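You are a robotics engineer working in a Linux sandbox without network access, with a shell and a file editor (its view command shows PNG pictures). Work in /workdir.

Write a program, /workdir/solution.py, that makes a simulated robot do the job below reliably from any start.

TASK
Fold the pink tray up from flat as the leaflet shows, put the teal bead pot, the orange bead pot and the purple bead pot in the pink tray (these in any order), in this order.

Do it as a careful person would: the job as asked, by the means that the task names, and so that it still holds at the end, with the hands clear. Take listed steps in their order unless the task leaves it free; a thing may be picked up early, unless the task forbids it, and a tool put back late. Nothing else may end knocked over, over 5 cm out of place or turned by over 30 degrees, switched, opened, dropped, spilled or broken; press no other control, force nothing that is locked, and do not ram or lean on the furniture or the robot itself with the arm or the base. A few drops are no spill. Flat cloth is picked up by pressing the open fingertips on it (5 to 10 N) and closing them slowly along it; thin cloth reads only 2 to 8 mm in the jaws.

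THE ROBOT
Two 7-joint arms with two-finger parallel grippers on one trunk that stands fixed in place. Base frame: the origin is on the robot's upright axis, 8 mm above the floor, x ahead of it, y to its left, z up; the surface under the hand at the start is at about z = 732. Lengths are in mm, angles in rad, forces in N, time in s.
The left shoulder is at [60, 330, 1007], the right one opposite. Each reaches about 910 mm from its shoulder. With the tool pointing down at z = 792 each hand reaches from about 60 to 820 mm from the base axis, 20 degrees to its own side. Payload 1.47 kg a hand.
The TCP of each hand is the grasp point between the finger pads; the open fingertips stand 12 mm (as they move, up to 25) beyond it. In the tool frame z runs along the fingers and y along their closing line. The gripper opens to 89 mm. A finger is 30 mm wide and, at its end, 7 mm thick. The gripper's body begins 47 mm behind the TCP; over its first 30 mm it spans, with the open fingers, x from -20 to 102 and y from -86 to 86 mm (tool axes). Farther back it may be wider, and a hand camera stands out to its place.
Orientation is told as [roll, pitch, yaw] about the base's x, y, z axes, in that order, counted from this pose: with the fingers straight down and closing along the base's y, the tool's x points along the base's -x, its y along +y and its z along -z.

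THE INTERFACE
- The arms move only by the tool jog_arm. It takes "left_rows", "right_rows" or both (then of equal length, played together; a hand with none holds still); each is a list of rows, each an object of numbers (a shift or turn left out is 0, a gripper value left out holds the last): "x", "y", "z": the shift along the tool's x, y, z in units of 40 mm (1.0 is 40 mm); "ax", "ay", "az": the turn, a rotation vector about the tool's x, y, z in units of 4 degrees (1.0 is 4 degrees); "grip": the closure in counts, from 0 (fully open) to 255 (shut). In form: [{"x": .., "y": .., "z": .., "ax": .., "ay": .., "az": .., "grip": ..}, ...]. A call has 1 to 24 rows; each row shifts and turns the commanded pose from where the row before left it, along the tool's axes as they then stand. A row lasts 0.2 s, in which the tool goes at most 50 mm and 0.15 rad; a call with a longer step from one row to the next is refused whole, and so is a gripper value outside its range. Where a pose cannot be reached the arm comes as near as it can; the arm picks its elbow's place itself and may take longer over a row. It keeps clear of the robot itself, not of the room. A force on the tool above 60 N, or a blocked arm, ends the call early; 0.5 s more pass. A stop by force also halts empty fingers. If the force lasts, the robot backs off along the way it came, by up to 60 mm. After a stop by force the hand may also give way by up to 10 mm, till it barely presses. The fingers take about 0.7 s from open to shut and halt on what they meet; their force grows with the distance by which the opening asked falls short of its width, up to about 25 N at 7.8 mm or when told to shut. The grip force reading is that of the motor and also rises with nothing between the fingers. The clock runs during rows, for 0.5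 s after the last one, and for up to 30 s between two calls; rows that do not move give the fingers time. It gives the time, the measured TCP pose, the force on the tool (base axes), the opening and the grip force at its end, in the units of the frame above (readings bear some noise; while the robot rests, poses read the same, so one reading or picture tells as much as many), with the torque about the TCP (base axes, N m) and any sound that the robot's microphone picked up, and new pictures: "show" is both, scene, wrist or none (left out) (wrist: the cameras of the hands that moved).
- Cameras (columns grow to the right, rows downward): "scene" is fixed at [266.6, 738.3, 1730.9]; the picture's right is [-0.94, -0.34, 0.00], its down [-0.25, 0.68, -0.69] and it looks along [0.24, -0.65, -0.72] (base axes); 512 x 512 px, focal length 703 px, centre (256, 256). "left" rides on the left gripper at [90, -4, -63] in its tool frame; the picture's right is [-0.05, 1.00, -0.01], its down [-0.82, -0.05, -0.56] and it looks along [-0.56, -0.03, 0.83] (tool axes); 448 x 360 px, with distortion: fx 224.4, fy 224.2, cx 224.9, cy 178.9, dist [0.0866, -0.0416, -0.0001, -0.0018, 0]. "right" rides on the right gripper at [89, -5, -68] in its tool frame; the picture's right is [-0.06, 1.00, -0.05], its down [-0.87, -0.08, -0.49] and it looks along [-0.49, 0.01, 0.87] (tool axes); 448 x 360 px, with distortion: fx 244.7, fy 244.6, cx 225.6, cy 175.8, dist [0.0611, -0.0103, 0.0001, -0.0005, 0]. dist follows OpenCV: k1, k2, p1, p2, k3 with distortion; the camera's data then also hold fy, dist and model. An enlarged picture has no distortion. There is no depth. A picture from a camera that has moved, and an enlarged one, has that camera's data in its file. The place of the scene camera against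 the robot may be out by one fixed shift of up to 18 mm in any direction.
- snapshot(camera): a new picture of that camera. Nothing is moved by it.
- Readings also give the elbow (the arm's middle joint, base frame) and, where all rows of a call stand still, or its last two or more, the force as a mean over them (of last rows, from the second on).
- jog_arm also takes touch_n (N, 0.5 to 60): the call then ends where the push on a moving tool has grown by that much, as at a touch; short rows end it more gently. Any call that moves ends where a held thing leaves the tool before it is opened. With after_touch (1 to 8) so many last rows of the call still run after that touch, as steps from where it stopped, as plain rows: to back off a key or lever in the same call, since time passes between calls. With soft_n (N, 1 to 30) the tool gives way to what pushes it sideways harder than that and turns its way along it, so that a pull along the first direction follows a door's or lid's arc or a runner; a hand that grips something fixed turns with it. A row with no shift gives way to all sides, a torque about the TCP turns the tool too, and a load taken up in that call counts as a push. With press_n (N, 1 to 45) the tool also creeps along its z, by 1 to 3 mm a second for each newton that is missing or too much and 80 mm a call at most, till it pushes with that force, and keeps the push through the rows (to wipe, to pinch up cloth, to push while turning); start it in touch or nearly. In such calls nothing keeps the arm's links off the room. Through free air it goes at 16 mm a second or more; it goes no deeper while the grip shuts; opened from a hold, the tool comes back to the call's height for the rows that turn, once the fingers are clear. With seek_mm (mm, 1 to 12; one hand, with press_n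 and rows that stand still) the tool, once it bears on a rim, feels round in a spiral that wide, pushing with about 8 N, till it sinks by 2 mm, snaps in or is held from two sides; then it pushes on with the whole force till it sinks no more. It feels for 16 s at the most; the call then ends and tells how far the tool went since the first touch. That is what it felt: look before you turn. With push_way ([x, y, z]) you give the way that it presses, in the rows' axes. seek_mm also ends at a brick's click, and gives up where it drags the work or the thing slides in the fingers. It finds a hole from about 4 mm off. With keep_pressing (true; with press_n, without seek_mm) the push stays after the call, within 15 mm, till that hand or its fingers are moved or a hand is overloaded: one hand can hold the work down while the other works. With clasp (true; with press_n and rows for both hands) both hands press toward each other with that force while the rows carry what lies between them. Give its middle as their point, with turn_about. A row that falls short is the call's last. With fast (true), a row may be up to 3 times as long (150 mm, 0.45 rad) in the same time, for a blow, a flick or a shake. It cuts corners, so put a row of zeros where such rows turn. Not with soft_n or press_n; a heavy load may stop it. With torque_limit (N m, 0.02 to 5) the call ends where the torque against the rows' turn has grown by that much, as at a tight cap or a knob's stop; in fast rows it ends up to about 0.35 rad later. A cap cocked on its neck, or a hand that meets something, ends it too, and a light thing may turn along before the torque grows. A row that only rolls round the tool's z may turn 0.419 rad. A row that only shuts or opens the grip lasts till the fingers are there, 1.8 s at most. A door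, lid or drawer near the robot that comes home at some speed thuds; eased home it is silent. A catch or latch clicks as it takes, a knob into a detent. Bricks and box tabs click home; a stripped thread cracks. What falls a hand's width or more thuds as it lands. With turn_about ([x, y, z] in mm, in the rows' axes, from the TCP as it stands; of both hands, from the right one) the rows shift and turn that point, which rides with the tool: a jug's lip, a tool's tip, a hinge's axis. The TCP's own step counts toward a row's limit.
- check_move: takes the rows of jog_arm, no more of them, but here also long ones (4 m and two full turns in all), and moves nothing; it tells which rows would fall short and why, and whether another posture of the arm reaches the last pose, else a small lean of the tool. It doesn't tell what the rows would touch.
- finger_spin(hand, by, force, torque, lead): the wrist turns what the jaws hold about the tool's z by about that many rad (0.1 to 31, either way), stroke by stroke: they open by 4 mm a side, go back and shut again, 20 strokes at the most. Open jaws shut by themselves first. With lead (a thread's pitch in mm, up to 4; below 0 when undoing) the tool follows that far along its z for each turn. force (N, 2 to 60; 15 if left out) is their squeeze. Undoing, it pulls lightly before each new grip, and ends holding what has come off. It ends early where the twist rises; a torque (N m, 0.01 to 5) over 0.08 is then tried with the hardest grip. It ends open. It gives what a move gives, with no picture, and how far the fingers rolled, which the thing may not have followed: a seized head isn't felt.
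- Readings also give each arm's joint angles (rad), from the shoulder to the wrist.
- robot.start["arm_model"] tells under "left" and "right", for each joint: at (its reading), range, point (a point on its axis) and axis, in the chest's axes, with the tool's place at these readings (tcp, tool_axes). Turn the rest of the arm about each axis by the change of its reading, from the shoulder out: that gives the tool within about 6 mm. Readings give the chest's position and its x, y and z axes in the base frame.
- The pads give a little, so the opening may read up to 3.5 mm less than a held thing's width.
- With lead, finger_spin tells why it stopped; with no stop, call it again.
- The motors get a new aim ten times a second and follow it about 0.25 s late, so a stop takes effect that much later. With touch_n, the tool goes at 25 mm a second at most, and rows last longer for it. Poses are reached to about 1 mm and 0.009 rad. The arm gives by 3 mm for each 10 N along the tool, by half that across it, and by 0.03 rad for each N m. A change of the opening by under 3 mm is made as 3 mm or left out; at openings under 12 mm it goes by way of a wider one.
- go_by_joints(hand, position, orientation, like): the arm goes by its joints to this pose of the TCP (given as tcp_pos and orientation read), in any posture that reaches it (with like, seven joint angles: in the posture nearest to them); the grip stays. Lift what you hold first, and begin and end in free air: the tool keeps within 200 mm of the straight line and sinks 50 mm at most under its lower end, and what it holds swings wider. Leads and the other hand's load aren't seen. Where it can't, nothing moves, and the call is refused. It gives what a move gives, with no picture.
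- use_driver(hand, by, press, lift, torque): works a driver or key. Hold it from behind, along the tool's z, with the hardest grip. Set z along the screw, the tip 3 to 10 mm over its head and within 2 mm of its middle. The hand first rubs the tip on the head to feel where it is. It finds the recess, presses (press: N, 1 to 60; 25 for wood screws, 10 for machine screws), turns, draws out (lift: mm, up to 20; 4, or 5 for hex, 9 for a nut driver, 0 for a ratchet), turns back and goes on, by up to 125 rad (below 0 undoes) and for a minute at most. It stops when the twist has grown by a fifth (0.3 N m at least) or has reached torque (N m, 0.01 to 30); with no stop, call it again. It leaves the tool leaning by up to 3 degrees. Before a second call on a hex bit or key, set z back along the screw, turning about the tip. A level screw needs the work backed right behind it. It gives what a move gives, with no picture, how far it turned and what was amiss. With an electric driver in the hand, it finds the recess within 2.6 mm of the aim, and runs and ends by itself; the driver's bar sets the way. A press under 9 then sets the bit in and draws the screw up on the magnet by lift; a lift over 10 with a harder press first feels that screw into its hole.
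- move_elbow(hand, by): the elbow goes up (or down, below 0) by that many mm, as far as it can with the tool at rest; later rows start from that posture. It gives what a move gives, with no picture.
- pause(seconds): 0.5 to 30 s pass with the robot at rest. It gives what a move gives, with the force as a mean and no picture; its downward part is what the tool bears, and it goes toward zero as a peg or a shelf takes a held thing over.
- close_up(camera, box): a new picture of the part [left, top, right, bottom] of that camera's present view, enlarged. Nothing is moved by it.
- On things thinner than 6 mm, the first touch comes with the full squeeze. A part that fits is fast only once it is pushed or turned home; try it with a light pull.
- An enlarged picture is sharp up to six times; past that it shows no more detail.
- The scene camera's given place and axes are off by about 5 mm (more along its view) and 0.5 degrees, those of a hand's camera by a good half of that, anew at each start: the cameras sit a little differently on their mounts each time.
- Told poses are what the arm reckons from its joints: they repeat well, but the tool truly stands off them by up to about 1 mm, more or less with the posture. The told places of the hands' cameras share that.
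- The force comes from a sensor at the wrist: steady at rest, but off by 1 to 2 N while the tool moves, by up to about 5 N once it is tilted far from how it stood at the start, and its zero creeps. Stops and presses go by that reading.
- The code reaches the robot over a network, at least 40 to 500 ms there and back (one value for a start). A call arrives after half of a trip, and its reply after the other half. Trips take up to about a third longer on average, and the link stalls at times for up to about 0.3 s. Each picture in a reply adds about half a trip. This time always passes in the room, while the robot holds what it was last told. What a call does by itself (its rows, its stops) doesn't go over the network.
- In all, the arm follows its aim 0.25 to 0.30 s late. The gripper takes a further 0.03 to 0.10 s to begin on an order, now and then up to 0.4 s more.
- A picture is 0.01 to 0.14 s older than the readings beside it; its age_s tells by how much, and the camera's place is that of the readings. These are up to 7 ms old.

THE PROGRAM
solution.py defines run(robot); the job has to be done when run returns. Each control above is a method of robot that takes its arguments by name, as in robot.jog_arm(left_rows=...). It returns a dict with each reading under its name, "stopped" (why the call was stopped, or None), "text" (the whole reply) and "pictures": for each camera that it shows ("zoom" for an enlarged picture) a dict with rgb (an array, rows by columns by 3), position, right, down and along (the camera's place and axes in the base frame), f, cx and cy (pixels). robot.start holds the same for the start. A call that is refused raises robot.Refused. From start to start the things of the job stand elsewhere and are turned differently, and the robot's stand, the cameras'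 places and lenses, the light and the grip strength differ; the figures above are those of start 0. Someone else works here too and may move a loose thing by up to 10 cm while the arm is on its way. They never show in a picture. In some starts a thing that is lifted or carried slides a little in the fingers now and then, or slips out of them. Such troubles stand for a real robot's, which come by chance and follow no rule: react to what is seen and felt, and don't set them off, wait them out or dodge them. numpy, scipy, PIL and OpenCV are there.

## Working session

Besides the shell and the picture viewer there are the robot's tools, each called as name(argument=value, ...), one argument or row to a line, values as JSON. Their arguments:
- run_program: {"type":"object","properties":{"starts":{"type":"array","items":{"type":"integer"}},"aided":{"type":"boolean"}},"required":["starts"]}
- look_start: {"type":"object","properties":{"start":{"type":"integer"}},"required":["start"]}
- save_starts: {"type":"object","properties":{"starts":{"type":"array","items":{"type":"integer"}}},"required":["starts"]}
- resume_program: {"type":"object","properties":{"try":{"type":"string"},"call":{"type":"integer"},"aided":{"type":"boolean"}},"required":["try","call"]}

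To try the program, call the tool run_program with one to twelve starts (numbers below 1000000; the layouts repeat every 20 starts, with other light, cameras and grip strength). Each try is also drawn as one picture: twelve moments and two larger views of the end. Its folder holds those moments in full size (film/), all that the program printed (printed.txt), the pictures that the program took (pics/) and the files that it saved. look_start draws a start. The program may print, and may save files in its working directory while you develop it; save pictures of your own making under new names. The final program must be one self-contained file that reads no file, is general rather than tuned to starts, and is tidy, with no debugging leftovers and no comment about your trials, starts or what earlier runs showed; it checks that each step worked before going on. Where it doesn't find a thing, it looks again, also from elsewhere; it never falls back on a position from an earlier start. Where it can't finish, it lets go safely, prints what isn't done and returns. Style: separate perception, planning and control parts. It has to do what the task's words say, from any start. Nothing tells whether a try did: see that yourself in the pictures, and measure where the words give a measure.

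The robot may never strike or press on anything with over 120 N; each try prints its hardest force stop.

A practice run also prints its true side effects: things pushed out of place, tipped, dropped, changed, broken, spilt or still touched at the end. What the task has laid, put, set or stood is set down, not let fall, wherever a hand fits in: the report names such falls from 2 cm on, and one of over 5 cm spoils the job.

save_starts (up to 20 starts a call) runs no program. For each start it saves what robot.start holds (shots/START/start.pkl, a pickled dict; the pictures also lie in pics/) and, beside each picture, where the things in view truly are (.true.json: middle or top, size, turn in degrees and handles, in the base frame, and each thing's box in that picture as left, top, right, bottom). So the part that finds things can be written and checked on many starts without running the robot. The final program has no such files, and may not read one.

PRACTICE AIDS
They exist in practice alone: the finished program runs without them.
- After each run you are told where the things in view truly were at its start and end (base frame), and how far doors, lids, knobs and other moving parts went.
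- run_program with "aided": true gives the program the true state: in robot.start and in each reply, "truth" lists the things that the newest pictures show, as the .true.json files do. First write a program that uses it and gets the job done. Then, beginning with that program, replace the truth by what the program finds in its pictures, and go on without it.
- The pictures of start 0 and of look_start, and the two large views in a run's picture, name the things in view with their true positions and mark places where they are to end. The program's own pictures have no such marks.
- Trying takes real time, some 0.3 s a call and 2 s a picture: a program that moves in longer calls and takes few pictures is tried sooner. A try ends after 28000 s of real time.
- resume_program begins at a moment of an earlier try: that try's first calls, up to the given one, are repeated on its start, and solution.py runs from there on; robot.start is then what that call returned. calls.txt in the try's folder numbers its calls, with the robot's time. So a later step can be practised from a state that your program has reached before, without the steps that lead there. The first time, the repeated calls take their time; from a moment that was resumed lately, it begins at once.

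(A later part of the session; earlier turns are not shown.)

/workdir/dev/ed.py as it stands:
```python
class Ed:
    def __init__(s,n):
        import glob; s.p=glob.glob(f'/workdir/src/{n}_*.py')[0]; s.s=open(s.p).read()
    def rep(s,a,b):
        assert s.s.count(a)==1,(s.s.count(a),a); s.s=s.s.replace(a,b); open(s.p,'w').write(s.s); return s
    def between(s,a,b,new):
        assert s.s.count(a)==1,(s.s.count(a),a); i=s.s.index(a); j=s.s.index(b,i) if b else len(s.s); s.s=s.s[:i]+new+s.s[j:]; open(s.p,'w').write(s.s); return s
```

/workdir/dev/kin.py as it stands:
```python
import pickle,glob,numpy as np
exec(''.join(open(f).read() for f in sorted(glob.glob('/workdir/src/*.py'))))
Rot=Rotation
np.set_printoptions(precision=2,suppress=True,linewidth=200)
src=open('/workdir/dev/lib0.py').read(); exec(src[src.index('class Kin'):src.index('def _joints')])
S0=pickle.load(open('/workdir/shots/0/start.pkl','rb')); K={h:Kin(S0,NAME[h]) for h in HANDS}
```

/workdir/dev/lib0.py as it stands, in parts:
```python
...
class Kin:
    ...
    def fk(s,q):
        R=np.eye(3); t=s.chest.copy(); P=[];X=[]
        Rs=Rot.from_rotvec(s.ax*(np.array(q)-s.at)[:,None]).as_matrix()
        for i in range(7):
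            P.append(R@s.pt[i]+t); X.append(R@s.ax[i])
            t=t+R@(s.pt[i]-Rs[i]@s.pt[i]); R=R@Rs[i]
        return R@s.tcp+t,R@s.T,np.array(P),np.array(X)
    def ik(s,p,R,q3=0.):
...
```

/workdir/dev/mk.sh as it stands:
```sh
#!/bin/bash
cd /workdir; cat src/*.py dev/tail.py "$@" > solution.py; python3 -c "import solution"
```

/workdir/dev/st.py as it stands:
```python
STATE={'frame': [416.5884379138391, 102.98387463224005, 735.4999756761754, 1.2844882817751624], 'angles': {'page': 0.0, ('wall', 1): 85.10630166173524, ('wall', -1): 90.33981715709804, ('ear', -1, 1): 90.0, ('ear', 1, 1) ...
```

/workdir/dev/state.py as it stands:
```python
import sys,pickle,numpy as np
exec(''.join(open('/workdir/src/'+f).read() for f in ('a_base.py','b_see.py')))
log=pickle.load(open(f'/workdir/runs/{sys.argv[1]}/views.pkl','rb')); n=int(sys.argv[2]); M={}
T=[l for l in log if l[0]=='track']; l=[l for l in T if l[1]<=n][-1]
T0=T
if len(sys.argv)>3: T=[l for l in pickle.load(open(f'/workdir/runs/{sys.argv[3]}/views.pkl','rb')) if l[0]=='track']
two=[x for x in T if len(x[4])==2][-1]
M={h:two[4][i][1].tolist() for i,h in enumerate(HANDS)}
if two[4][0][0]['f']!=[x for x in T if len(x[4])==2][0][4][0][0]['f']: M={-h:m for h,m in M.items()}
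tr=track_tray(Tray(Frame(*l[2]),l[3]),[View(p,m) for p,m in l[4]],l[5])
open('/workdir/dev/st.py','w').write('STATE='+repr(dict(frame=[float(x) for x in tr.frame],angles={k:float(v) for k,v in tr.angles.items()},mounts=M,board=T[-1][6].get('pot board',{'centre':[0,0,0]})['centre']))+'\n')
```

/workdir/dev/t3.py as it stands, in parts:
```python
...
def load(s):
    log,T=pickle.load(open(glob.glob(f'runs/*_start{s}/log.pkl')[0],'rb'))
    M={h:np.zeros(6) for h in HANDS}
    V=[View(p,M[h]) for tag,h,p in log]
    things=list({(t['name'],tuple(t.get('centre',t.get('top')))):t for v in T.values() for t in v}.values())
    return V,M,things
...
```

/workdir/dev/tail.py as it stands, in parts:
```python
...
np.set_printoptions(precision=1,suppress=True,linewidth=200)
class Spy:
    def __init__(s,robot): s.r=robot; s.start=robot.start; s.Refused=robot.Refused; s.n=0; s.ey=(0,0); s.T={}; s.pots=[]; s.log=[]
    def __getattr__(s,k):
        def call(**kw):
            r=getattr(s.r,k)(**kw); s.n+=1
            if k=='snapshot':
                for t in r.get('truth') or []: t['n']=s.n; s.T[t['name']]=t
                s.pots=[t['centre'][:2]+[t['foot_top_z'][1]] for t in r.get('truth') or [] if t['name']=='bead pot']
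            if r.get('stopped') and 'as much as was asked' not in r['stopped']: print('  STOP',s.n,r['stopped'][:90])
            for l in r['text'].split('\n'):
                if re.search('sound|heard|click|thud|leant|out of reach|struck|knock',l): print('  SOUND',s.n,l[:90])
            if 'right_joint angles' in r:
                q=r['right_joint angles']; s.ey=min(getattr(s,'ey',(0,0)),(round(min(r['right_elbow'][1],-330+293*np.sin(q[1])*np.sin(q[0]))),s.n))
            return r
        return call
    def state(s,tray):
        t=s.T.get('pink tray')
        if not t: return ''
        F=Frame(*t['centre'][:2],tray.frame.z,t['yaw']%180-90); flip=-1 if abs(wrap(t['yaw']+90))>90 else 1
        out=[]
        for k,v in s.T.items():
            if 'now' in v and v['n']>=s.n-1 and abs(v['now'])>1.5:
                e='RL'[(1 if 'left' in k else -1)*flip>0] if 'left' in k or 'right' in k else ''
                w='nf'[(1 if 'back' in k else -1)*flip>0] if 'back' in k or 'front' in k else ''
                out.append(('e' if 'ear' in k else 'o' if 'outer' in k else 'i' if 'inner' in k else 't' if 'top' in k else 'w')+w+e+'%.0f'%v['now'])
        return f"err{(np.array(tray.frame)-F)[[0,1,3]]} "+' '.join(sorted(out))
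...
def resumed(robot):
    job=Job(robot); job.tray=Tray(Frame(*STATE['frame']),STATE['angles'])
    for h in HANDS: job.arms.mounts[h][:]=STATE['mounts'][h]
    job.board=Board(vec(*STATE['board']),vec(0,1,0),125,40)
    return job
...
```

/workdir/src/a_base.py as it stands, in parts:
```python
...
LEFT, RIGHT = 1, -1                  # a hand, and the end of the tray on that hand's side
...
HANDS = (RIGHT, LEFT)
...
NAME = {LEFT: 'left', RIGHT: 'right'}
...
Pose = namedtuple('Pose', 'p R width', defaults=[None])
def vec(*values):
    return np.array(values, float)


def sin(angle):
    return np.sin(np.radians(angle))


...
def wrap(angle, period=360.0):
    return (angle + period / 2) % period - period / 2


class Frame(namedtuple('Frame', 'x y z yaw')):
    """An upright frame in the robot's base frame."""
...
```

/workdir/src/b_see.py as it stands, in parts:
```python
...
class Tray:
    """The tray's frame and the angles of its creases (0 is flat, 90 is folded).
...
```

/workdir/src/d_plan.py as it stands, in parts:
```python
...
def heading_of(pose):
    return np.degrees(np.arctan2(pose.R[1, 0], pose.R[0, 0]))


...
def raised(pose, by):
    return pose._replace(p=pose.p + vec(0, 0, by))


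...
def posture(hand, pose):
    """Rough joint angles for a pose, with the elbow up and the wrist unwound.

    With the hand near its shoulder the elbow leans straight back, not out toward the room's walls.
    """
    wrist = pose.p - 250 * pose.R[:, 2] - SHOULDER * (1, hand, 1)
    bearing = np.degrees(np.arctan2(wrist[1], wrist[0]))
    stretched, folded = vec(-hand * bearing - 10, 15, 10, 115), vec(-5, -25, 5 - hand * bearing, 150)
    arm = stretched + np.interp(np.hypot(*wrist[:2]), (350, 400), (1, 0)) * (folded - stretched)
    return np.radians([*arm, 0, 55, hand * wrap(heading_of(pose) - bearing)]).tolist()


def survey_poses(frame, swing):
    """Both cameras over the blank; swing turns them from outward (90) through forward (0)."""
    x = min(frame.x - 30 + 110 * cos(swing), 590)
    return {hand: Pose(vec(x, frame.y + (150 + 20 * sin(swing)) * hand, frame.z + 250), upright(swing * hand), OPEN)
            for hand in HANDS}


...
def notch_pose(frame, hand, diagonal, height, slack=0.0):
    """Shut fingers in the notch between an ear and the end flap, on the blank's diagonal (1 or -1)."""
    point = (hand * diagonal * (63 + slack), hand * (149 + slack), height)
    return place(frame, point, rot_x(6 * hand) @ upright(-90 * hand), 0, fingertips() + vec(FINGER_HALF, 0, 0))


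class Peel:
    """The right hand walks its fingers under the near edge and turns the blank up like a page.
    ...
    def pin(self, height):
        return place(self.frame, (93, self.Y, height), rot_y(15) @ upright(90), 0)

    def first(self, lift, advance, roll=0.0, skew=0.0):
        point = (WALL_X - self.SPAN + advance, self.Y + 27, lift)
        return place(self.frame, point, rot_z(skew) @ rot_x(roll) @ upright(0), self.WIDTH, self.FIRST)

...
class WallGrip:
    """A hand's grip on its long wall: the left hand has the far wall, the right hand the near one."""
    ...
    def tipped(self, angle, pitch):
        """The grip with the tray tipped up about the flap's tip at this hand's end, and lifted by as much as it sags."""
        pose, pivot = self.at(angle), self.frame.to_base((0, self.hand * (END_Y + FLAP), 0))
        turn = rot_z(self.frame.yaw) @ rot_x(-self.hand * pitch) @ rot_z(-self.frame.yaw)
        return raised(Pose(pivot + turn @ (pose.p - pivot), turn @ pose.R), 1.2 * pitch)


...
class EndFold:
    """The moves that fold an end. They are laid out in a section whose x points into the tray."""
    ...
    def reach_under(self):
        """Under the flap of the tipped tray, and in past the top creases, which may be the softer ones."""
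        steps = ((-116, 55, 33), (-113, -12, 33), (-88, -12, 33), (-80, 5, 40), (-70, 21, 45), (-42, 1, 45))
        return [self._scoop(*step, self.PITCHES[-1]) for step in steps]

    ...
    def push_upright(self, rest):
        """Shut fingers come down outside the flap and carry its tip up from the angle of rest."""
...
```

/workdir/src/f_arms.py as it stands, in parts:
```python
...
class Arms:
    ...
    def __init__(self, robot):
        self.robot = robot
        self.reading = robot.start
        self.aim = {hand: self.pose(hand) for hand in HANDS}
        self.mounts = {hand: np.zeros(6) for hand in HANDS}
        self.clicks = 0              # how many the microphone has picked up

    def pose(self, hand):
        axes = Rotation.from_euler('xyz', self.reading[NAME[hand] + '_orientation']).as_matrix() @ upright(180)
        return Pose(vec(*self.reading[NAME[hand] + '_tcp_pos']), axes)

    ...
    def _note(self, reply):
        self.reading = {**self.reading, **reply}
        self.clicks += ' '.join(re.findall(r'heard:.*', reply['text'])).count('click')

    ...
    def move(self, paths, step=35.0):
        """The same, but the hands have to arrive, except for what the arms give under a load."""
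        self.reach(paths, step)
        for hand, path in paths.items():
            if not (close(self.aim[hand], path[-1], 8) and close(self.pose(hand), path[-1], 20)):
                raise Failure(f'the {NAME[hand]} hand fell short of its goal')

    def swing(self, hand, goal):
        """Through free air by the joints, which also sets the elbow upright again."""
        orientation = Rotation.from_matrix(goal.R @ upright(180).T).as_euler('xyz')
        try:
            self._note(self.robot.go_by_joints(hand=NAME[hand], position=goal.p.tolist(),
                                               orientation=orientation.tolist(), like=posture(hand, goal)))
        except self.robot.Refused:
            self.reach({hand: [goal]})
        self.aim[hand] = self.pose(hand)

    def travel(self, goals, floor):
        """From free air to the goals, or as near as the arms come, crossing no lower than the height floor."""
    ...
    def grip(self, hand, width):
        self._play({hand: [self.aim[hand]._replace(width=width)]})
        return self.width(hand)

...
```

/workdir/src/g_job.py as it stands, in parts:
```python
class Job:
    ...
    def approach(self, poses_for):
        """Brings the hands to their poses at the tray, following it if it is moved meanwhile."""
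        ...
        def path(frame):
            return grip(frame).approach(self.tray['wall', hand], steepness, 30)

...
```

```bash
cd /workdir && python3 dev/state.py 069_start155 174 && cat > dev/x11.py <<'EOF'
def main(robot):
    job=resumed(robot); a=job.arms; nt=a._note
    def note(r):
        nt(r)
        if not r.get('pictures'): print(a.pose(RIGHT).p,np.degrees(a.reading['right_joint angles']),a.reading['right_elbow'])
    a._note=note
    print(np.degrees(a.reading['right_joint angles']),a.reading['right_elbow'])
    end=RIGHT
    job.holds[LEFT]=grip=WallGrip(job.tray.frame,LEFT,6,90)
    fold=EndFold(job.tray.frame,end)
    print(np.degrees(posture(RIGHT,fold.reach_under()[0])))
    job.travel({end: fold.reach_under()[0]})
    tipping = [grip.tipped(86, pitch) for pitch in fold.PITCHES]
    a.move({-end: tipping})
    for p in fold.reach_under()[1:]:
        a.move({end:[p]},step=8); robot.snapshot(camera='scene')
EOF
dev/mk.sh dev/st.py dev/x11.py
```

```text
(no output)
```

resume_program(
  try="069_start155",
  call=174,
)

```text
start 155: the program ran to its end; ended at 324 s after 14 calls; force stops 0; side effects: gift tray back is still touched; gift tray right inner is still touched; picture: runs/070_start155/film.png
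truly, at the start (base frame, mm): pink tray middle [478.0, 138.0, 734.0], turned -155.0 degrees; bead pot middle [429.0, -146.0, 764.0], turned 132.0 degrees; pink tray inside top [480.0, 134.0, 735.0], turned -155.0 degrees; bead pot middle [508.0, -124.0, 764.0], turned -163.0 degrees; bead pot middle [585.0, -83.0, 764.0], turned 0.0 degrees; glue bottle middle [510.0, -292.0, 821.0], turned 88.0 degrees; pink tray front wall middle [443.0, 211.0, 734.0], turned to -0.0 degrees (shut 90.0, open 0.0); pink tray right front ear middle [337.0, 159.0, 734.0], turned to -0.0 degrees (shut 90.0, open 0.0); pot board middle [500.0, -118.0, 740.0], turned -72.0 degrees; pink tray right outer wall middle [371.0, 87.0, 734.0], turned to 0.0 degrees (shut 90.0, open 0.0); bottle of distilled water middle [655.0, -220.0, 829.0], turned 67.0 degrees; pink tray right wall top middle [348.0, 76.0, 734.0], turned to -0.0 degrees (shut 90.0, open 0.0); pink tray left front ear middle [552.0, 261.0, 734.0], turned to -0.0 degrees (shut 90.0, open 0.0); pink tray back wall middle [513.0, 64.0, 734.0], turned to -0.0 degrees (shut 90.0, open 0.0); pink tray right inner wall middle [325.0, 65.0, 734.0], turned to -0.0 degrees (shut 90.0, open 0.0); pink tray left outer wall middle [586.0, 188.0, 734.0], turned to 0.0 degrees (shut 90.0, open 0.0)
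truly, at the end (base frame, mm): pink tray middle [451.0, 196.0, 767.0], turned -91.0 degrees; bead pot middle [429.0, -146.0, 764.0], turned 132.0 degrees; pink tray inside top [455.0, 196.0, 769.0], turned -91.0 degrees; bead pot middle [508.0, -124.0, 764.0], turned -163.0 degrees; bead pot middle [585.0, -83.0, 764.0], turned 0.0 degrees; pink tray right wall top middle [446.0, 56.0, 800.0], turned to 8.2 degrees (shut 90.0, open 0.0); pink tray right inner wall middle [444.0, 36.0, 814.0], turned to 7.5 degrees (shut 90.0, open 0.0); pink tray right outer wall middle [448.0, 79.0, 790.0], turned to 12.0 degrees (shut 90.0, open 0.0); pink tray left back ear middle [488.0, 299.0, 783.0], turned to 74.0 degrees (shut 90.0, open 0.0); pink tray back wall middle [511.0, 199.0, 799.0], turned to 77.3 degrees (shut 90.0, open 0.0); pink tray right back ear middle [484.0, 102.0, 814.0], turned to 76.3 degrees (shut 90.0, open 0.0); pink tray right front ear middle [400.0, 101.0, 805.0], turned to 74.7 degrees (shut 90.0, open 0.0); pink tray left outer wall middle [453.0, 313.0, 749.0], turned to 2.0 degrees (shut 90.0, open 0.0); pink tray left wall top middle [454.0, 338.0, 746.0], turned to 1.3 degrees (shut 90.0, open 0.0); pink tray left front ear middle [404.0, 298.0, 774.0], turned to 76.3 degrees (shut 90.0, open 0.0); pink tray left inner wall middle [454.0, 363.0, 744.0], turned to 1.1 degrees (shut 90.0, open 0.0)
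truly, parts that move: pink tray front wall turns from 90 (shut) to 0 (open) degrees: -0 at the start, -0 to 135.6 on the way, 64.9 at the end; pink tray right front ear turns from 90 (shut) to 0 (open) degrees: -0 at the start, -0.1 to 120.7 on the way, 74.7 at the end; pink tray right outer wall turns from 90 (shut) to 0 (open) degrees: 0 at the start, 0 to 12 on the way, 12 at the end; pink tray right wall top turns from 90 (shut) to 0 (open) degrees: -0 at the start, -0 to 8.2 on the way, 8.2 at the end; pink tray left front ear turns from 90 (shut) to 0 (open) degrees: -0 at the start, -0.1 to 120.8 on the way, 76.3 at the end; pink tray back wall turns from 90 (shut) to 0 (open) degrees: -0 at the start, -0 to 136.2 on the way, 77.3 at the end; pink tray right inner wall turns from 90 (shut) to 0 (open) degrees: -0 at the start, -0 to 7.5 on the way, 7.5 at the end; pink tray left outer wall turns from 90 (shut) to 0 (open) degrees: 0 at the start, 0 to 3.6 on the way, 2 at the end
```

```bash
cd /workdir && grep -v '^ *$' runs/070_start155/printed.txt | cut -c1-200; ls runs/070_start155/pics | grep png | tr '\n' ' '; sed -n '/class Kin/,/def _joints/p' dev/lib0.py; python3 -c "
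import pickle,numpy as np
S=pickle.load(open('shots/0/start.pkl','rb')); m=S['arm_model']['right']
for j in m['joints']: print(np.degrees(j['range']).round(),j['point'],j['axis'])
print(m['tcp'])"
```

```text
[ 43.2  17.    1.7 103.7  -0.6  59.3 136. ] [157.8, -236.2, 1272.0]
[ 12.  15.  10. 115.   0.  55. -67.]
[447.3  54.3 916.4] [ 43.2  17.    1.7 103.7  -0.6  59.3 136. ] [157.8, -236.2, 1272.0]
[446.  -38.8 883.5] [-14.5   3.1  43.7 135.2  49.1  35.6 -99.3] [121.0, -308.0, 1298.1]
[446.3 -38.9 844.8] [ -13.3   10.    43.8  136.3   50.7   28.1 -103.8] [153.9, -315.1, 1289.1]
[446.3 -38.8 845.2] [ -13.2    9.9   43.8  136.4   50.7   28.  -103.7] [153.9, -315.1, 1289.1]
[446.5 -35.9 778.2] [ -11.    23.8   43.5  135.5   52.4   15.9 -111. ] [217.1, -324.0, 1260.1]
[447.3 -11.1 778. ] [  -6.9   25.7   42.5  133.3   50.7   14.1 -107.2] [225.0, -313.9, 1254.0]
[447.1  -4.  792.2] [ -16.2   28.    51.3  133.2   59.8   14.8 -118.1] [231.0, -337.0, 1250.0]
[447.1   5.2 806. ] [ -21.6   29.7   56.6  132.9   65.4   15.9 -124.6] [234.9, -352.0, 1247.1]
[448.   33.3 785.4] [ -16.    36.9   55.2  129.    65.7   10.1 -125.9] [264.0, -344.0, 1222.9]
ELBOW (-383, 11)
210_right.png 217_scene.png 219_scene.png 221_scene.png 223_scene.png 225_scene.png class Kin:
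    def __init__(s,start,h):
        m=start['arm_model'][h]; s.h=h
        s.at=np.array(m['at']); s.rng=np.array(m['range']); s.pt=np.array(m['point']); s.ax=np.array(m['axis']); s.ax/=np.linalg.norm(s.ax,axis=1)[:,None]
        s.tcp=np.array(m['tcp']); s.T=Rot.from_matrix(np.array(m['tool_axes']).T).as_matrix(); s.chest=np.array(start['chest position'])
        s.sh=s.pt[0]+s.chest
    def fk(s,q):
        R=np.eye(3); t=s.chest.copy(); P=[];X=[]
        Rs=Rot.from_rotvec(s.ax*(np.array(q)-s.at)[:,None]).as_matrix()
        for i in range(7):
            P.append(R@s.pt[i]+t); X.append(R@s.ax[i])
            t=t+R@(s.pt[i]-Rs[i]@s.pt[i]); R=R@Rs[i]
        return R@s.tcp+t,R@s.T,np.array(P),np.array(X)
    def ik(s,p,R,q3=0.):
        az=np.arctan2(*(p-s.sh)[1::-1]); sg=1 if s.h=='right' else -1
        cam=np.arctan2(R[1,0],R[0,0])
        q=np.array([sg*az-q3,0.2,q3,2.1,0,0.9,-sg*((cam-az+np.pi)%(2*np.pi)-np.pi)])
        for it in range(100):
            pp,RR,P,X=s.fk(q)
            e=np.r_[(p-pp)/300,Rot.from_matrix(R@RR.T).as_rotvec()]
            if np.linalg.norm(e)<1e-4: break
            J=np.r_[np.cross(X,pp-P).T/300,X.T]; J[:,2]=0
            dq=J.T@np.linalg.solve(J@J.T+1e-3*np.eye(6),e)
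            q+=dq*min(1,0.3/np.abs(dq).max())
        return q,np.linalg.norm(e)
def _joints(s,h,p,R,q3=0.):Traceback (most recent call last):
  File "<string>", line 4, in <module>
    for j in m['joints']: print(np.degrees(j['range']).round(),j['point'],j['axis'])
             ~^^^^^^^^^^
KeyError: 'joints'
```

```bash
cd /workdir && cat > dev/x12.py <<'EOF'
def main(robot):
    r=robot.start; print(r['text'])
    robot.snapshot(camera='scene'); robot.snapshot(camera='left')
EOF
dev/mk.sh dev/st.py dev/x12.py
```

```text
(no output)
```

resume_program(
  try="069_start155",
  call=179,
)

```text
start 155: the program ran to its end; ended at 321 s after 2 calls; force stops 0; side effects: gift tray back is still touched; gift tray right inner is still touched; picture: runs/071_start155/film.png
truly, at the start (base frame, mm): pink tray middle [478.0, 138.0, 734.0], turned -155.0 degrees; bead pot middle [429.0, -146.0, 764.0], turned 132.0 degrees; pink tray inside top [480.0, 134.0, 735.0], turned -155.0 degrees; bead pot middle [508.0, -124.0, 764.0], turned -163.0 degrees; bead pot middle [585.0, -83.0, 764.0], turned 0.0 degrees; glue bottle middle [510.0, -292.0, 821.0], turned 88.0 degrees; pink tray front wall middle [443.0, 211.0, 734.0], turned to -0.0 degrees (shut 90.0, open 0.0); pink tray right front ear middle [337.0, 159.0, 734.0], turned to -0.0 degrees (shut 90.0, open 0.0); pot board middle [500.0, -118.0, 740.0], turned -72.0 degrees; pink tray right outer wall middle [371.0, 87.0, 734.0], turned to 0.0 degrees (shut 90.0, open 0.0); bottle of distilled water middle [655.0, -220.0, 829.0], turned 67.0 degrees; pink tray right wall top middle [348.0, 76.0, 734.0], turned to -0.0 degrees (shut 90.0, open 0.0); pink tray left front ear middle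 [552.0, 261.0, 734.0], turned to -0.0 degrees (shut 90.0, open 0.0); pink tray back wall middle [513.0, 64.0, 734.0], turned to -0.0 degrees (shut 90.0, open 0.0); pink tray right inner wall middle [325.0, 65.0, 734.0], turned to -0.0 degrees (shut 90.0, open 0.0); pink tray left outer wall middle [586.0, 188.0, 734.0], turned to 0.0 degrees (shut 90.0, open 0.0)
truly, at the end (base frame, mm): pink tray middle [451.0, 196.0, 768.0], turned -91.0 degrees; bead pot middle [429.0, -146.0, 764.0], turned 132.0 degrees; pink tray inside top [455.0, 196.0, 770.0], turned -91.0 degrees; bead pot middle [508.0, -124.0, 764.0], turned -163.0 degrees; bead pot middle [585.0, -83.0, 764.0], turned 0.0 degrees; pink tray right inner wall middle [445.0, 37.0, 817.0], turned to 7.1 degrees (shut 90.0, open 0.0); pink tray right wall top middle [447.0, 56.0, 802.0], turned to 7.9 degrees (shut 90.0, open 0.0); pink tray left back ear middle [488.0, 299.0, 783.0], turned to 74.0 degrees (shut 90.0, open 0.0); pink tray back wall middle [511.0, 200.0, 799.0], turned to 77.9 degrees (shut 90.0, open 0.0); pink tray right outer wall middle [448.0, 80.0, 792.0], turned to 13.4 degrees (shut 90.0, open 0.0); pink tray right back ear middle [485.0, 102.0, 815.0], turned to 76.3 degrees (shut 90.0, open 0.0); pink tray right front ear middle [400.0, 101.0, 807.0], turned to 74.7 degrees (shut 90.0, open 0.0); pink tray left outer wall middle [453.0, 313.0, 750.0], turned to 1.1 degrees (shut 90.0, open 0.0); pink tray left wall top middle [453.0, 338.0, 746.0], turned to 1.3 degrees (shut 90.0, open 0.0); pink tray left front ear middle [404.0, 298.0, 776.0], turned to 76.3 degrees (shut 90.0, open 0.0); pink tray left inner wall middle [453.0, 363.0, 744.0], turned to 1.1 degrees (shut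 90.0, open 0.0)
truly, parts that move: pink tray front wall turns from 90 (shut) to 0 (open) degrees: -0 at the start, -0 to 64.9 on the way, 64.9 at the end; pink tray right front ear turns from 90 (shut) to 0 (open) degrees: -0 at the start, -0 to 74.7 on the way, 74.7 at the end; pink tray right outer wall turns from 90 (shut) to 0 (open) degrees: 0 at the start, 0 to 13.5 on the way, 13.4 at the end; pink tray right wall top turns from 90 (shut) to 0 (open) degrees: -0 at the start, -0 to 7.9 on the way, 7.9 at the end; pink tray left front ear turns from 90 (shut) to 0 (open) degrees: -0 at the start, -0 to 76.5 on the way, 76.3 at the end; pink tray back wall turns from 90 (shut) to 0 (open) degrees: -0 at the start, -0 to 85.6 on the way, 77.9 at the end; pink tray right inner wall turns from 90 (shut) to 0 (open) degrees: -0 at the start, -0 to 7.1 on the way, 7.1 at the end; pink tray left outer wall turns from 90 (shut) to 0 (open) degrees: 0 at the start, 0 to 3.3 on the way, 1.1 at the end
```

```bash
cd /workdir && grep -v '^ *$' runs/071_start155/printed.txt | cut -c1-200; ls runs/071_start155/pics | grep png | tr '\n' ' '; python3 -c "
from PIL import Image; import glob
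f=sorted(glob.glob('runs/071_start155/pics/*scene.png'))[-1]
Image.open(f).crop((180,60,460,340)).resize((840,840),Image.LANCZOS).save('dev/m.png')"
```

```text
time_s: 320.2
left_tcp_pos: [513.9, 263.0, 813.6]
left_orientation: [-0.075, -0.264, -1.576]
left_ft_force: [-0.3, 0.0, -0.1]
left_torque: [-0.01, -0.03, -0.02]
left_grip_width: 2.1
left_finger_force: 24.4
left_joint angles: [-0.157, 0.253, 0.211, 2.213, 0.309, 0.77, 1.37]
left_elbow: [183.1, 337.9, 1278.0]
right_tcp_pos: [445.6, 14.5, 808.5]
right_orientation: [0.028, 0.775, -1.553]
right_ft_force: [0.2, -0.8, 0.1]
right_torque: [-0.02, 0.01, 0.02]
right_grip_width: 49.6
right_finger_force: 0.1
right_joint angles: [-0.429, 0.581, 1.075, 2.328, 1.011, 0.195, -2.086]
right_elbow: [244.0, -363.9, 1237.9]
right joints allow a turn about the tool's z of: [5.236, -2.618]
the right forearm leant on something, up to 68 N
chest position: [0.1, -0.1, 1007.0]
chest axes: [[1.0, 0.0, -0.0001], [0.0, 1.0, 0.0], [0.0001, 0.0, 1.0]]
hardest press of base, trunk or arm so far: 66 N
stops so far: 1
stopped in row 20 (right hand): the arm was blocked; the commanded pose is now the measured one
ELBOW (0, 0)
219_scene.png 220_left.png 
```

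View /workdir/dev/m.png

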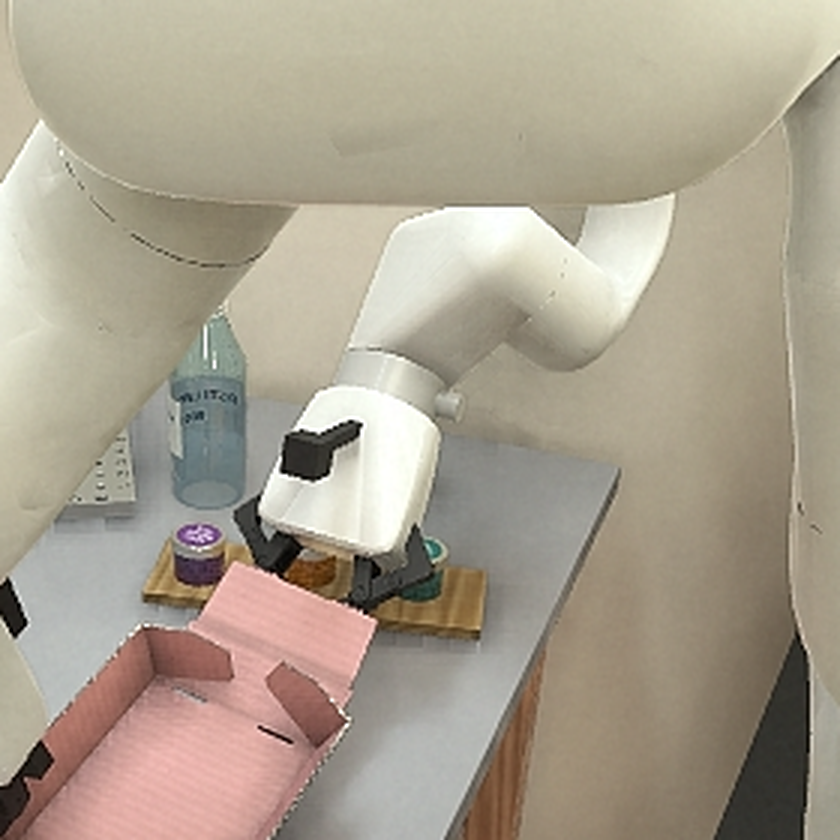

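```bash
cd /workdir && cat > dev/k2.py <<'EOF'
exec(open('/workdir/dev/kin.py').read())
np.set_printoptions(precision=0)
k=K[RIGHT]; print(np.degrees(k.rng).T)
for F in (Frame(450,195,734,0),Frame(470,70,734,0),Frame(380,165,742,0),Frame(420,110,737,0)):
  print(F)
  fold=EndFold(F,RIGHT)
  for p in (fold.reach_under()[0],fold.reach_under()[-1]):
    for q3 in (40,20,0,-20):
        q,e=k.ik(p.p,p.R,np.radians(q3)); P=k.fk(q)[2]
        print(q3,np.degrees(q),round(e,3),'elbow',P[3],'j5',P[4],'j6',P[5], round(-330+293*np.sin(q[1])*np.sin(q[0])))
    print('like',np.degrees(posture(RIGHT,p)))
q=np.array([-0.429, 0.581, 1.075, 2.328, 1.011, 0.195, -2.086]); r=k.fk(q); print(r[2]); print((r[3]*100))
EOF
python3 dev/k2.py
```

```text
[[-175. -116. -175.   -3. -175.  -95. -175.]
 [ 175.  118.  175.  181.  175.  178.  175.]]
Frame(x=450, y=195, z=734, yaw=0)
40 [ -10.   10.   40.  135.   50.   29. -104.] 0.0 elbow [ 157. -313. 1288.] j5 [ 376. -158. 1062.] j6 [ 376. -158. 1062.] -339
20 [  10.    9.   20.  135.   54.   32. -107.] 0.0 elbow [ 148. -297. 1289.] j5 [ 377. -155. 1064.] j6 [ 377. -155. 1064.] -323
0 [  29.    8.    0.  134.   58.   34. -109.] 0.0 elbow [ 142. -284. 1289.] j5 [ 378. -152. 1065.] j6 [ 378. -152. 1065.] -310
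-20 [  49.    9.  -20.  134.   61.   37. -111.] 0.0 elbow [ 135. -271. 1289.] j5 [ 379. -151. 1067.] j6 [ 379. -151. 1067.] -296
like [ 12.  15.  10. 115.   0.  55. -68.]
40 [  -3.   30.   40.  127.   76.   20. -131.] 0.0 elbow [ 241. -305. 1242.] j5 [ 393. -105.  996.] j6 [ 393. -105.  996.] -337
20 [  16.   25.   20.  126.   84.   29. -134.] 0.0 elbow [ 217. -267. 1252.] j5 [ 395. -104.  997.] j6 [ 395. -104.  997.] -297
0 [  34.   24.    0.  126.   89.   36. -134.] 0.0 elbow [ 197. -237. 1254.] j5 [ 396. -103.  998.] j6 [ 396. -103.  998.] -264
-20 [  52.   25.  -20.  126.   93.   43. -134.] 0.0 elbow [ 177. -207. 1252.] j5 [ 396. -103.  998.] j6 [ 396. -103.  998.] -232
like [ 16.  15.  10. 115.   0.  55. -64.]
Frame(x=470, y=70, z=734, yaw=0)
40 [ -29.    6.   40.  138.   46.   41. -116.] 0.0 elbow [ 139. -335. 1294.] j5 [ 402. -270. 1070.] j6 [ 402. -270. 1070.] -346
20 [  -9.    5.   20.  137.   49.   43. -118.] 0.0 elbow [ 137. -325. 1294.] j5 [ 403. -268. 1071.] j6 [ 403. -268. 1071.] -334
0 [  10.    5.    0.  137.   51.   44. -119.] 0.0 elbow [ 136. -316. 1294.] j5 [ 404. -267. 1072.] j6 [ 404. -267. 1072.] -325
-20 [  30.    5.  -20.  137.   52.   45. -120.] 0.0 elbow [ 135. -307. 1294.] j5 [ 404. -266. 1073.] j6 [ 404. -266. 1073.] -316
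like [ -6.  15.  10. 115.   0.  55. -86.]
40 [ -22.   24.   40.  134.   65.   31. -134.] 0.0 elbow [ 218. -357. 1258.] j5 [ 415. -229.  997.] j6 [ 415. -229.  997.] -375
20 [  -3.   20.   20.  133.   72.   38. -138.] 0.0 elbow [ 208. -319. 1265.] j5 [ 419. -226. 1000.] j6 [ 419. -226. 1000.] -335
0 [  16.   19.    0.  133.   77.   44. -140.] 0.0 elbow [ 200. -289. 1266.] j5 [ 421. -225. 1001.] j6 [ 421. -225. 1001.] -303
-20 [  35.   20.  -20.  132.   81.   50. -141.] 0.0 elbow [ 192. -259. 1264.] j5 [ 422. -224. 1002.] j6 [ 422. -224. 1002.] -271
like [ -1.  15.  10. 115.   0.  55. -81.]
Frame(x=380, y=165, z=742, yaw=0)
40 [ -10.   -7.   40.  149.   64.   37. -112.] 0.0 elbow [  69. -297. 1303.] j5 [ 310. -179. 1076.] j6 [ 310. -179. 1076.] -324
20 [  11.   -6.   20.  149.   62.   34. -111.] 0.0 elbow [  76. -309. 1303.] j5 [ 309. -180. 1075.] j6 [ 309. -180. 1075.] -335
0 [  31.   -6.    0.  149.   60.   33. -110.] 0.0 elbow [  80. -318. 1304.] j5 [ 308. -181. 1074.] j6 [ 308. -181. 1074.] -345
-20 [  51.   -6.  -20.  149.   58.   31. -108.] 0.0 elbow [  85. -327. 1303.] j5 [ 308. -183. 1073.] j6 [ 308. -183. 1073.] -354
like [ -5. -25.  26. 150.   0.  55. -69.]
40 [  -2.   16.   40.  140.   92.   26. -142.] 0.0 elbow [ 183. -301. 1277.] j5 [ 333. -129. 1010.] j6 [ 333. -129. 1010.] -333
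20 [  17.   14.   20.  141.   94.   31. -141.] 0.0 elbow [ 166. -279. 1280.] j5 [ 333. -129. 1010.] j6 [ 333. -129. 1010.] -310
0 [  36.   13.    0.  141.   96.   35. -141.] 0.0 elbow [ 153. -261. 1281.] j5 [ 332. -129. 1010.] j6 [ 332. -129. 1010.] -292
-20 [  56.   13.  -20.  141.   97.   39. -140.] 0.0 elbow [ 140. -244. 1280.] j5 [ 331. -129. 1009.] j6 [ 331. -129. 1009.] -274
like [ -2. -20.  28. 146.   0.  55. -64.]
Frame(x=420, y=110, z=737, yaw=0)
40 [ -21.   -3.   40.  145.   57.   40. -117.] 0.0 elbow [  97. -308. 1301.] j5 [ 352. -229. 1074.] j6 [ 352. -229. 1074.] -325
20 [  -1.   -2.   20.  145.   56.   39. -116.] 0.0 elbow [  98. -313. 1302.] j5 [ 352. -230. 1073.] j6 [ 352. -230. 1073.] -330
0 [  19.   -2.    0.  145.   55.   39. -116.] 0.0 elbow [  99. -316. 1302.] j5 [ 352. -230. 1073.] j6 [ 352. -230. 1073.] -333
-20 [  39.   -2.  -20.  146.   54.   38. -115.] 0.0 elbow [ 101. -320. 1302.] j5 [ 351. -231. 1073.] j6 [ 351. -231. 1073.] -337
like [ -3. -12.  14. 138.   0.  55. -79.]
40 [ -14.   18.   40.  140.   79.   30. -140.] 0.0 elbow [ 195. -328. 1272.] j5 [ 371. -185. 1004.] j6 [ 371. -185. 1004.] -352
20 [   6.   15.   20.  139.   83.   35. -141.] 0.0 elbow [ 182. -300. 1277.] j5 [ 372. -184. 1005.] j6 [ 372. -184. 1005.] -322
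0 [  25.   14.    0.  139.   86.   40. -141.] 0.0 elbow [ 172. -278. 1278.] j5 [ 372. -184. 1005.] j6 [ 372. -184. 1005.] -299
-20 [  44.   15.  -20.  139.   88.   45. -142.] 0.0 elbow [ 162. -255. 1276.] j5 [ 373. -184. 1005.] j6 [ 373. -184. 1005.] -276
like [  0.  -6.  16. 133.   0.  55. -74.]
[[  60. -330. 1007.]
 [  60. -330. 1007.]
 [ 206. -397. 1252.]
 [ 244. -364. 1238.]
 [ 375. -131. 1010.]
 [ 375. -131. 1010.]
 [ 443.  -90.  916.]]
[[  0.   0. 100.]
 [ 42.  91.   0.]
 [ 50. -23.  84.]
 [-47.  74.  48.]
 [ 19.  62. -76.]
 [ 48.  62.  62.]
 [  2.  70. -71.]]
```

```bash
cd /workdir && cat > dev/k3.py <<'EOF'
exec(open('/workdir/dev/kin.py').read())
np.set_printoptions(precision=0)
def solve(h,pose):
    k=K[h]; q=np.array(posture(h,pose)); q0=q.copy()
    for it in range(40):
        pp,RR,P,X=k.fk(q)
        e=np.r_[(pose.p-pp)/300,Rot.from_matrix(pose.R@RR.T).as_rotvec()]
        J=np.r_[np.cross(X,pp-P).T/300,X.T]; J[:,2]=0
        dq=J.T@np.linalg.solve(J@J.T+1e-3*np.eye(6),e); q+=dq*min(1,0.3/(np.abs(dq).max()+1e-9))
    return q,np.linalg.norm(e),P,X
for F in (Frame(450,195,734,0),Frame(500,233,748,0),Frame(380,165,742,0),Frame(470,70,734,0)):
  print(F); T=Tray(F,{('wall',1):70,('wall',-1):70})
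  G={'notch':{h:notch_pose(F,h,1,70,5) for h in HANDS},'peel':{LEFT:Peel(F).pin(50),RIGHT:Peel(F).first(50,-8)},
   'page':{RIGHT:WallGrip(F,RIGHT,0,90).approach(30,50,44,30)[0]},
   'wall':{h:WallGrip(F,h,22,90*h).approach(35,60 if h>0 else 80,30)[0] for h in HANDS},
   'scoop':{h:EndFold(F,h).reach_under()[0] for h in HANDS},'push':{h:EndFold(F,h).push_upright(35)[0] for h in HANDS}}
  for n,g in G.items():
    for h,p in g.items():
        p=raised(p,max(F.z+150-p.p[2],0)); q,e,P,X=solve(h,p)
        print(' ',n,NAME[h][0],np.degrees(q),round(e,3),*([P[2][1].round(),(P[3]-100*X[3])[1].round()] if h<0 else []))
EOF
python3 dev/k3.py
```

```text
Frame(x=450, y=195, z=734, yaw=0)
  notch r [ 40.  11.  10. 117.  -7.  57. -36.] 0.0 -293.0 -318.0
  notch l [-11.   4.  10. 127.  -9.  49. -86.] 0.0
  peel l [ 10.  26.  10.  95.   1.  74. 110.] 0.0
  peel r [ 52.  19.  10. 107.  -4.  54.  64.] 0.0 -255.0 -259.0
  page r [ 63.  14.  10. 120. -59.  49.  24.] 0.0 -265.0 -246.0
  wall r [ 46.   3.  10. 137.  14.  16. 132.] 0.0 -318.0 -330.0
  wall l [-12.  39.  10.  77.  14.  94.  90.] 0.0
  scoop r [  18.    3.   10.  134.   51.   38. -101.] 0.0 -325.0 -388.0
  scoop l [ -39.    6.   10.  127.   30.   68. -135.] 0.0
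  push r [ 25.   7.  10. 127.  22.  38.  18.] 0.0 -315.0 -367.0
  push l [-29.  -3.  10. 135.  21.  56. -32.] 0.0
Frame(x=500, y=233, z=748, yaw=0)
  notch r [ 40.  21.  10. 100.  -8.  64. -37.] 0.0 -262.0 -290.0
  notch l [-15.  12.  10. 114. -10.  54. -89.] 0.0
  peel l [  6.  33.  10.  81.  -2.  80. 106.] 0.0
  peel r [51. 29. 10. 90. -5. 62. 62.] 0.0 -220.0 -230.0
  page r [ 60.  22.  10. 108. -58.  50.  17.] 0.0 -237.0 -226.0
  wall r [ 44.  12.  10. 124.  10.  22. 133.] 0.0 -289.0 -307.0
  wall l [-13.  55.  10.  47.  12. 108.  92.] 0.0
  scoop r [ 19.  12.  10. 121.  45.  39. -94.] 0.0 -310.0 -372.0
  scoop l [ -40.   15.   10.  112.   27.   73. -132.] 0.0
  push r [ 26.  16.  10. 112.  18.  43.  23.] 0.0 -295.0 -347.0
  push l [-31.   6.  10. 121.  18.  60. -31.] 0.0
Frame(x=380, y=165, z=742, yaw=0)
  notch r [ 44.  -1.  10. 131.  -4.  56. -34.] 0.0 -335.0 -351.0
  notch l [ -7. -10.  10. 140.  -6.  49. -84.] 0.0
  peel l [ 15.  16.  10. 109.   4.  70. 113.] 0.0
  peel r [ 57.   8.  10. 120.  -2.  52.  68.] 0.0 -296.0 -288.0
  page r [ 71.   6.  10. 129. -55.  53.  29.] 0.0 -301.0 -266.0
  wall r [ -0. -18.  65. 147.  47.  23. 114.] 0.0 -329.0 -325.0
  wall l [-11.  24.  10. 100.  18.  87.  89.] 0.0
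  scoop r [   2.  -13.   26.  148.   57.   42. -105.] 0.0 -333.0 -395.0
  scoop l [ -25.   -9.   -5.  142.   30.   68. -136.] 0.0
  push r [ 18.  -8.  19. 142.  28.  38.  16.] 0.0 -342.0 -390.0
  push l [ -2. -20. -15. 149.  15.  55. -25.] 0.0
Frame(x=470, y=70, z=734, yaw=0)
  notch r [ 26.  -2.  10. 133.  -6.  53. -50.] 0.0 -334.0 -383.0
  notch l [  4.  10.  10. 119.  -9.  53. -71.] 0.0
  peel l [ 22.  41.  10.  71.   1.  81. 120.] 0.0
  peel r [ 41.   2.  10. 129.  -1.  49.  52.] 0.0 -322.0 -344.0
  page r [  6.  -8.  55. 144. -59.  34.  20.] 0.0 -334.0 -337.0
  wall r [  2. -14.  43. 150.  47.  25.  93.] 0.0 -332.0 -366.0
  wall l [ -0.  44.  10.  70.  19.  92. 101.] 0.0
  scoop r [  -0.   -0.   10.  136.   46.   48. -113.] 0.0 -330.0 -420.0
  scoop l [ -21.    1.   10.  134.   38.   59. -125.] 0.0
  push r [  9.   0.  10. 134.  25.  43.   1.] 0.0 -330.0 -407.0
  push l [-10.  -4.  10. 137.  25.  50. -17.] 0.0
```

```bash
cd /workdir && python3 - <<'EOF'
import sys; sys.path.insert(0,'/workdir/dev')
from ed import Ed
d=Ed('d')
d.rep('''def survey_poses(frame, swing):''','''class ArmModel:
    """The chain of an arm's joints."""

    def __init__(self, start, hand):
        model = start['arm_model'][NAME[hand]]
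        self.rest, self.points, self.axes, self.tcp = (np.array(model[key]) for key in ('at', 'point', 'axis', 'tcp'))
        self.tool_axes, self.chest = np.transpose(model['tool_axes']), vec(*start['chest position'])

    def forward(self, angles):
        """The tool's pose, and how it shifts and turns with each joint."""
        turn, shift, points, axes = np.eye(3), self.chest, [], []
        for point, axis, angle in zip(self.points, self.axes, angles - self.rest):
            points.append(turn @ point + shift)
            axes.append(turn @ axis)
            turn = turn @ Rotation.from_rotvec(angle * axis).as_matrix()
            shift = points[-1] - turn @ point
        tool = Pose(turn @ self.tcp + shift, turn @ self.tool_axes)
        return tool, np.cross(axes, tool.p - points).T, np.transpose(axes)

    def refine(self, angles, goal):
        """The joint angles near these that reach the goal, with the upper arm's twist kept."""
        for _ in range(20):
            tool, shifts, turns = self.forward(angles)
            error = np.r_[(goal.p - tool.p) / 300, Rotation.from_matrix(goal.R @ tool.R.T).as_rotvec()]
            slope = np.vstack([shifts / 300, turns]) * (1, 1, 0, 1, 1, 1, 1)
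            step = slope.T @ np.linalg.solve(slope @ slope.T + 1e-3 * np.eye(6), error)
            angles = angles + step / max(1, np.abs(step).max() / 0.3)
        return angles


def survey_poses(frame, swing):''')
d.rep("hand * wrap(heading_of(pose) - bearing)]).tolist()","hand * wrap(heading_of(pose) - bearing)])")
f=Ed('f')
f.rep("""        self.mounts = {""","""        self.models = {hand: ArmModel(robot.start, hand) for hand in HANDS}
        self.mounts = {""")
f.rep("""        try:
            self._note(self.robot.go_by_joints(""","""        angles = self.models[hand].refine(posture(hand, goal), goal)
        try:
            self._note(self.robot.go_by_joints(""")
f.rep("like=posture(hand, goal)))","like=angles.tolist()))")
s=open('dev/tail.py').read()
s=s.replace("""q=r['right_joint angles']; s.ey=min(getattr(s,'ey',(0,0)),(round(min(r['right_elbow'][1],-330+293*np.sin(q[1])*np.sin(q[0]))),s.n))""",
"""q=r['right_joint angles']; X=ArmModel(s.start,RIGHT).forward(np.array(q))[2][1,3]; m=round(min(r['right_elbow'][1]-110*X-45*np.sqrt(max(1-X*X,0)),-385+293*np.sin(q[1])*np.sin(q[0])))
                if k!='snapshot': s.log.append(('q',s.n,k,m,q,r['left_joint angles'],kw.get('hand'),kw.get('like'),r['right_tcp_pos']))
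                if s.n>3: s.ey=min(s.ey,(m,s.n))""")
s=s.replace("s.r=robot; s.start=robot.start;","s.r=robot; s.start={'arm_model':MODEL,**robot.start};")
import pickle
S=pickle.load(open('shots/0/start.pkl','rb'))
s=s.replace("class Spy:","MODEL="+repr(S['arm_model'])+"\nclass Spy:")
open('dev/tail.py','w').write(s)
EOF
cat >> dev/k3.py <<'EOF'
import time; t=time.time(); print(np.degrees(ArmModel(S0,h).refine(posture(h,p),p)),time.time()-t)
EOF
python3 dev/k3.py | tail -2; dev/mk.sh
```

```text
  push l [-10.  -4.  10. 137.  25.  50. -17.] 0.0
[-10.  -4.  10. 137.  25.  50. -17.] 0.003754854202270508
```

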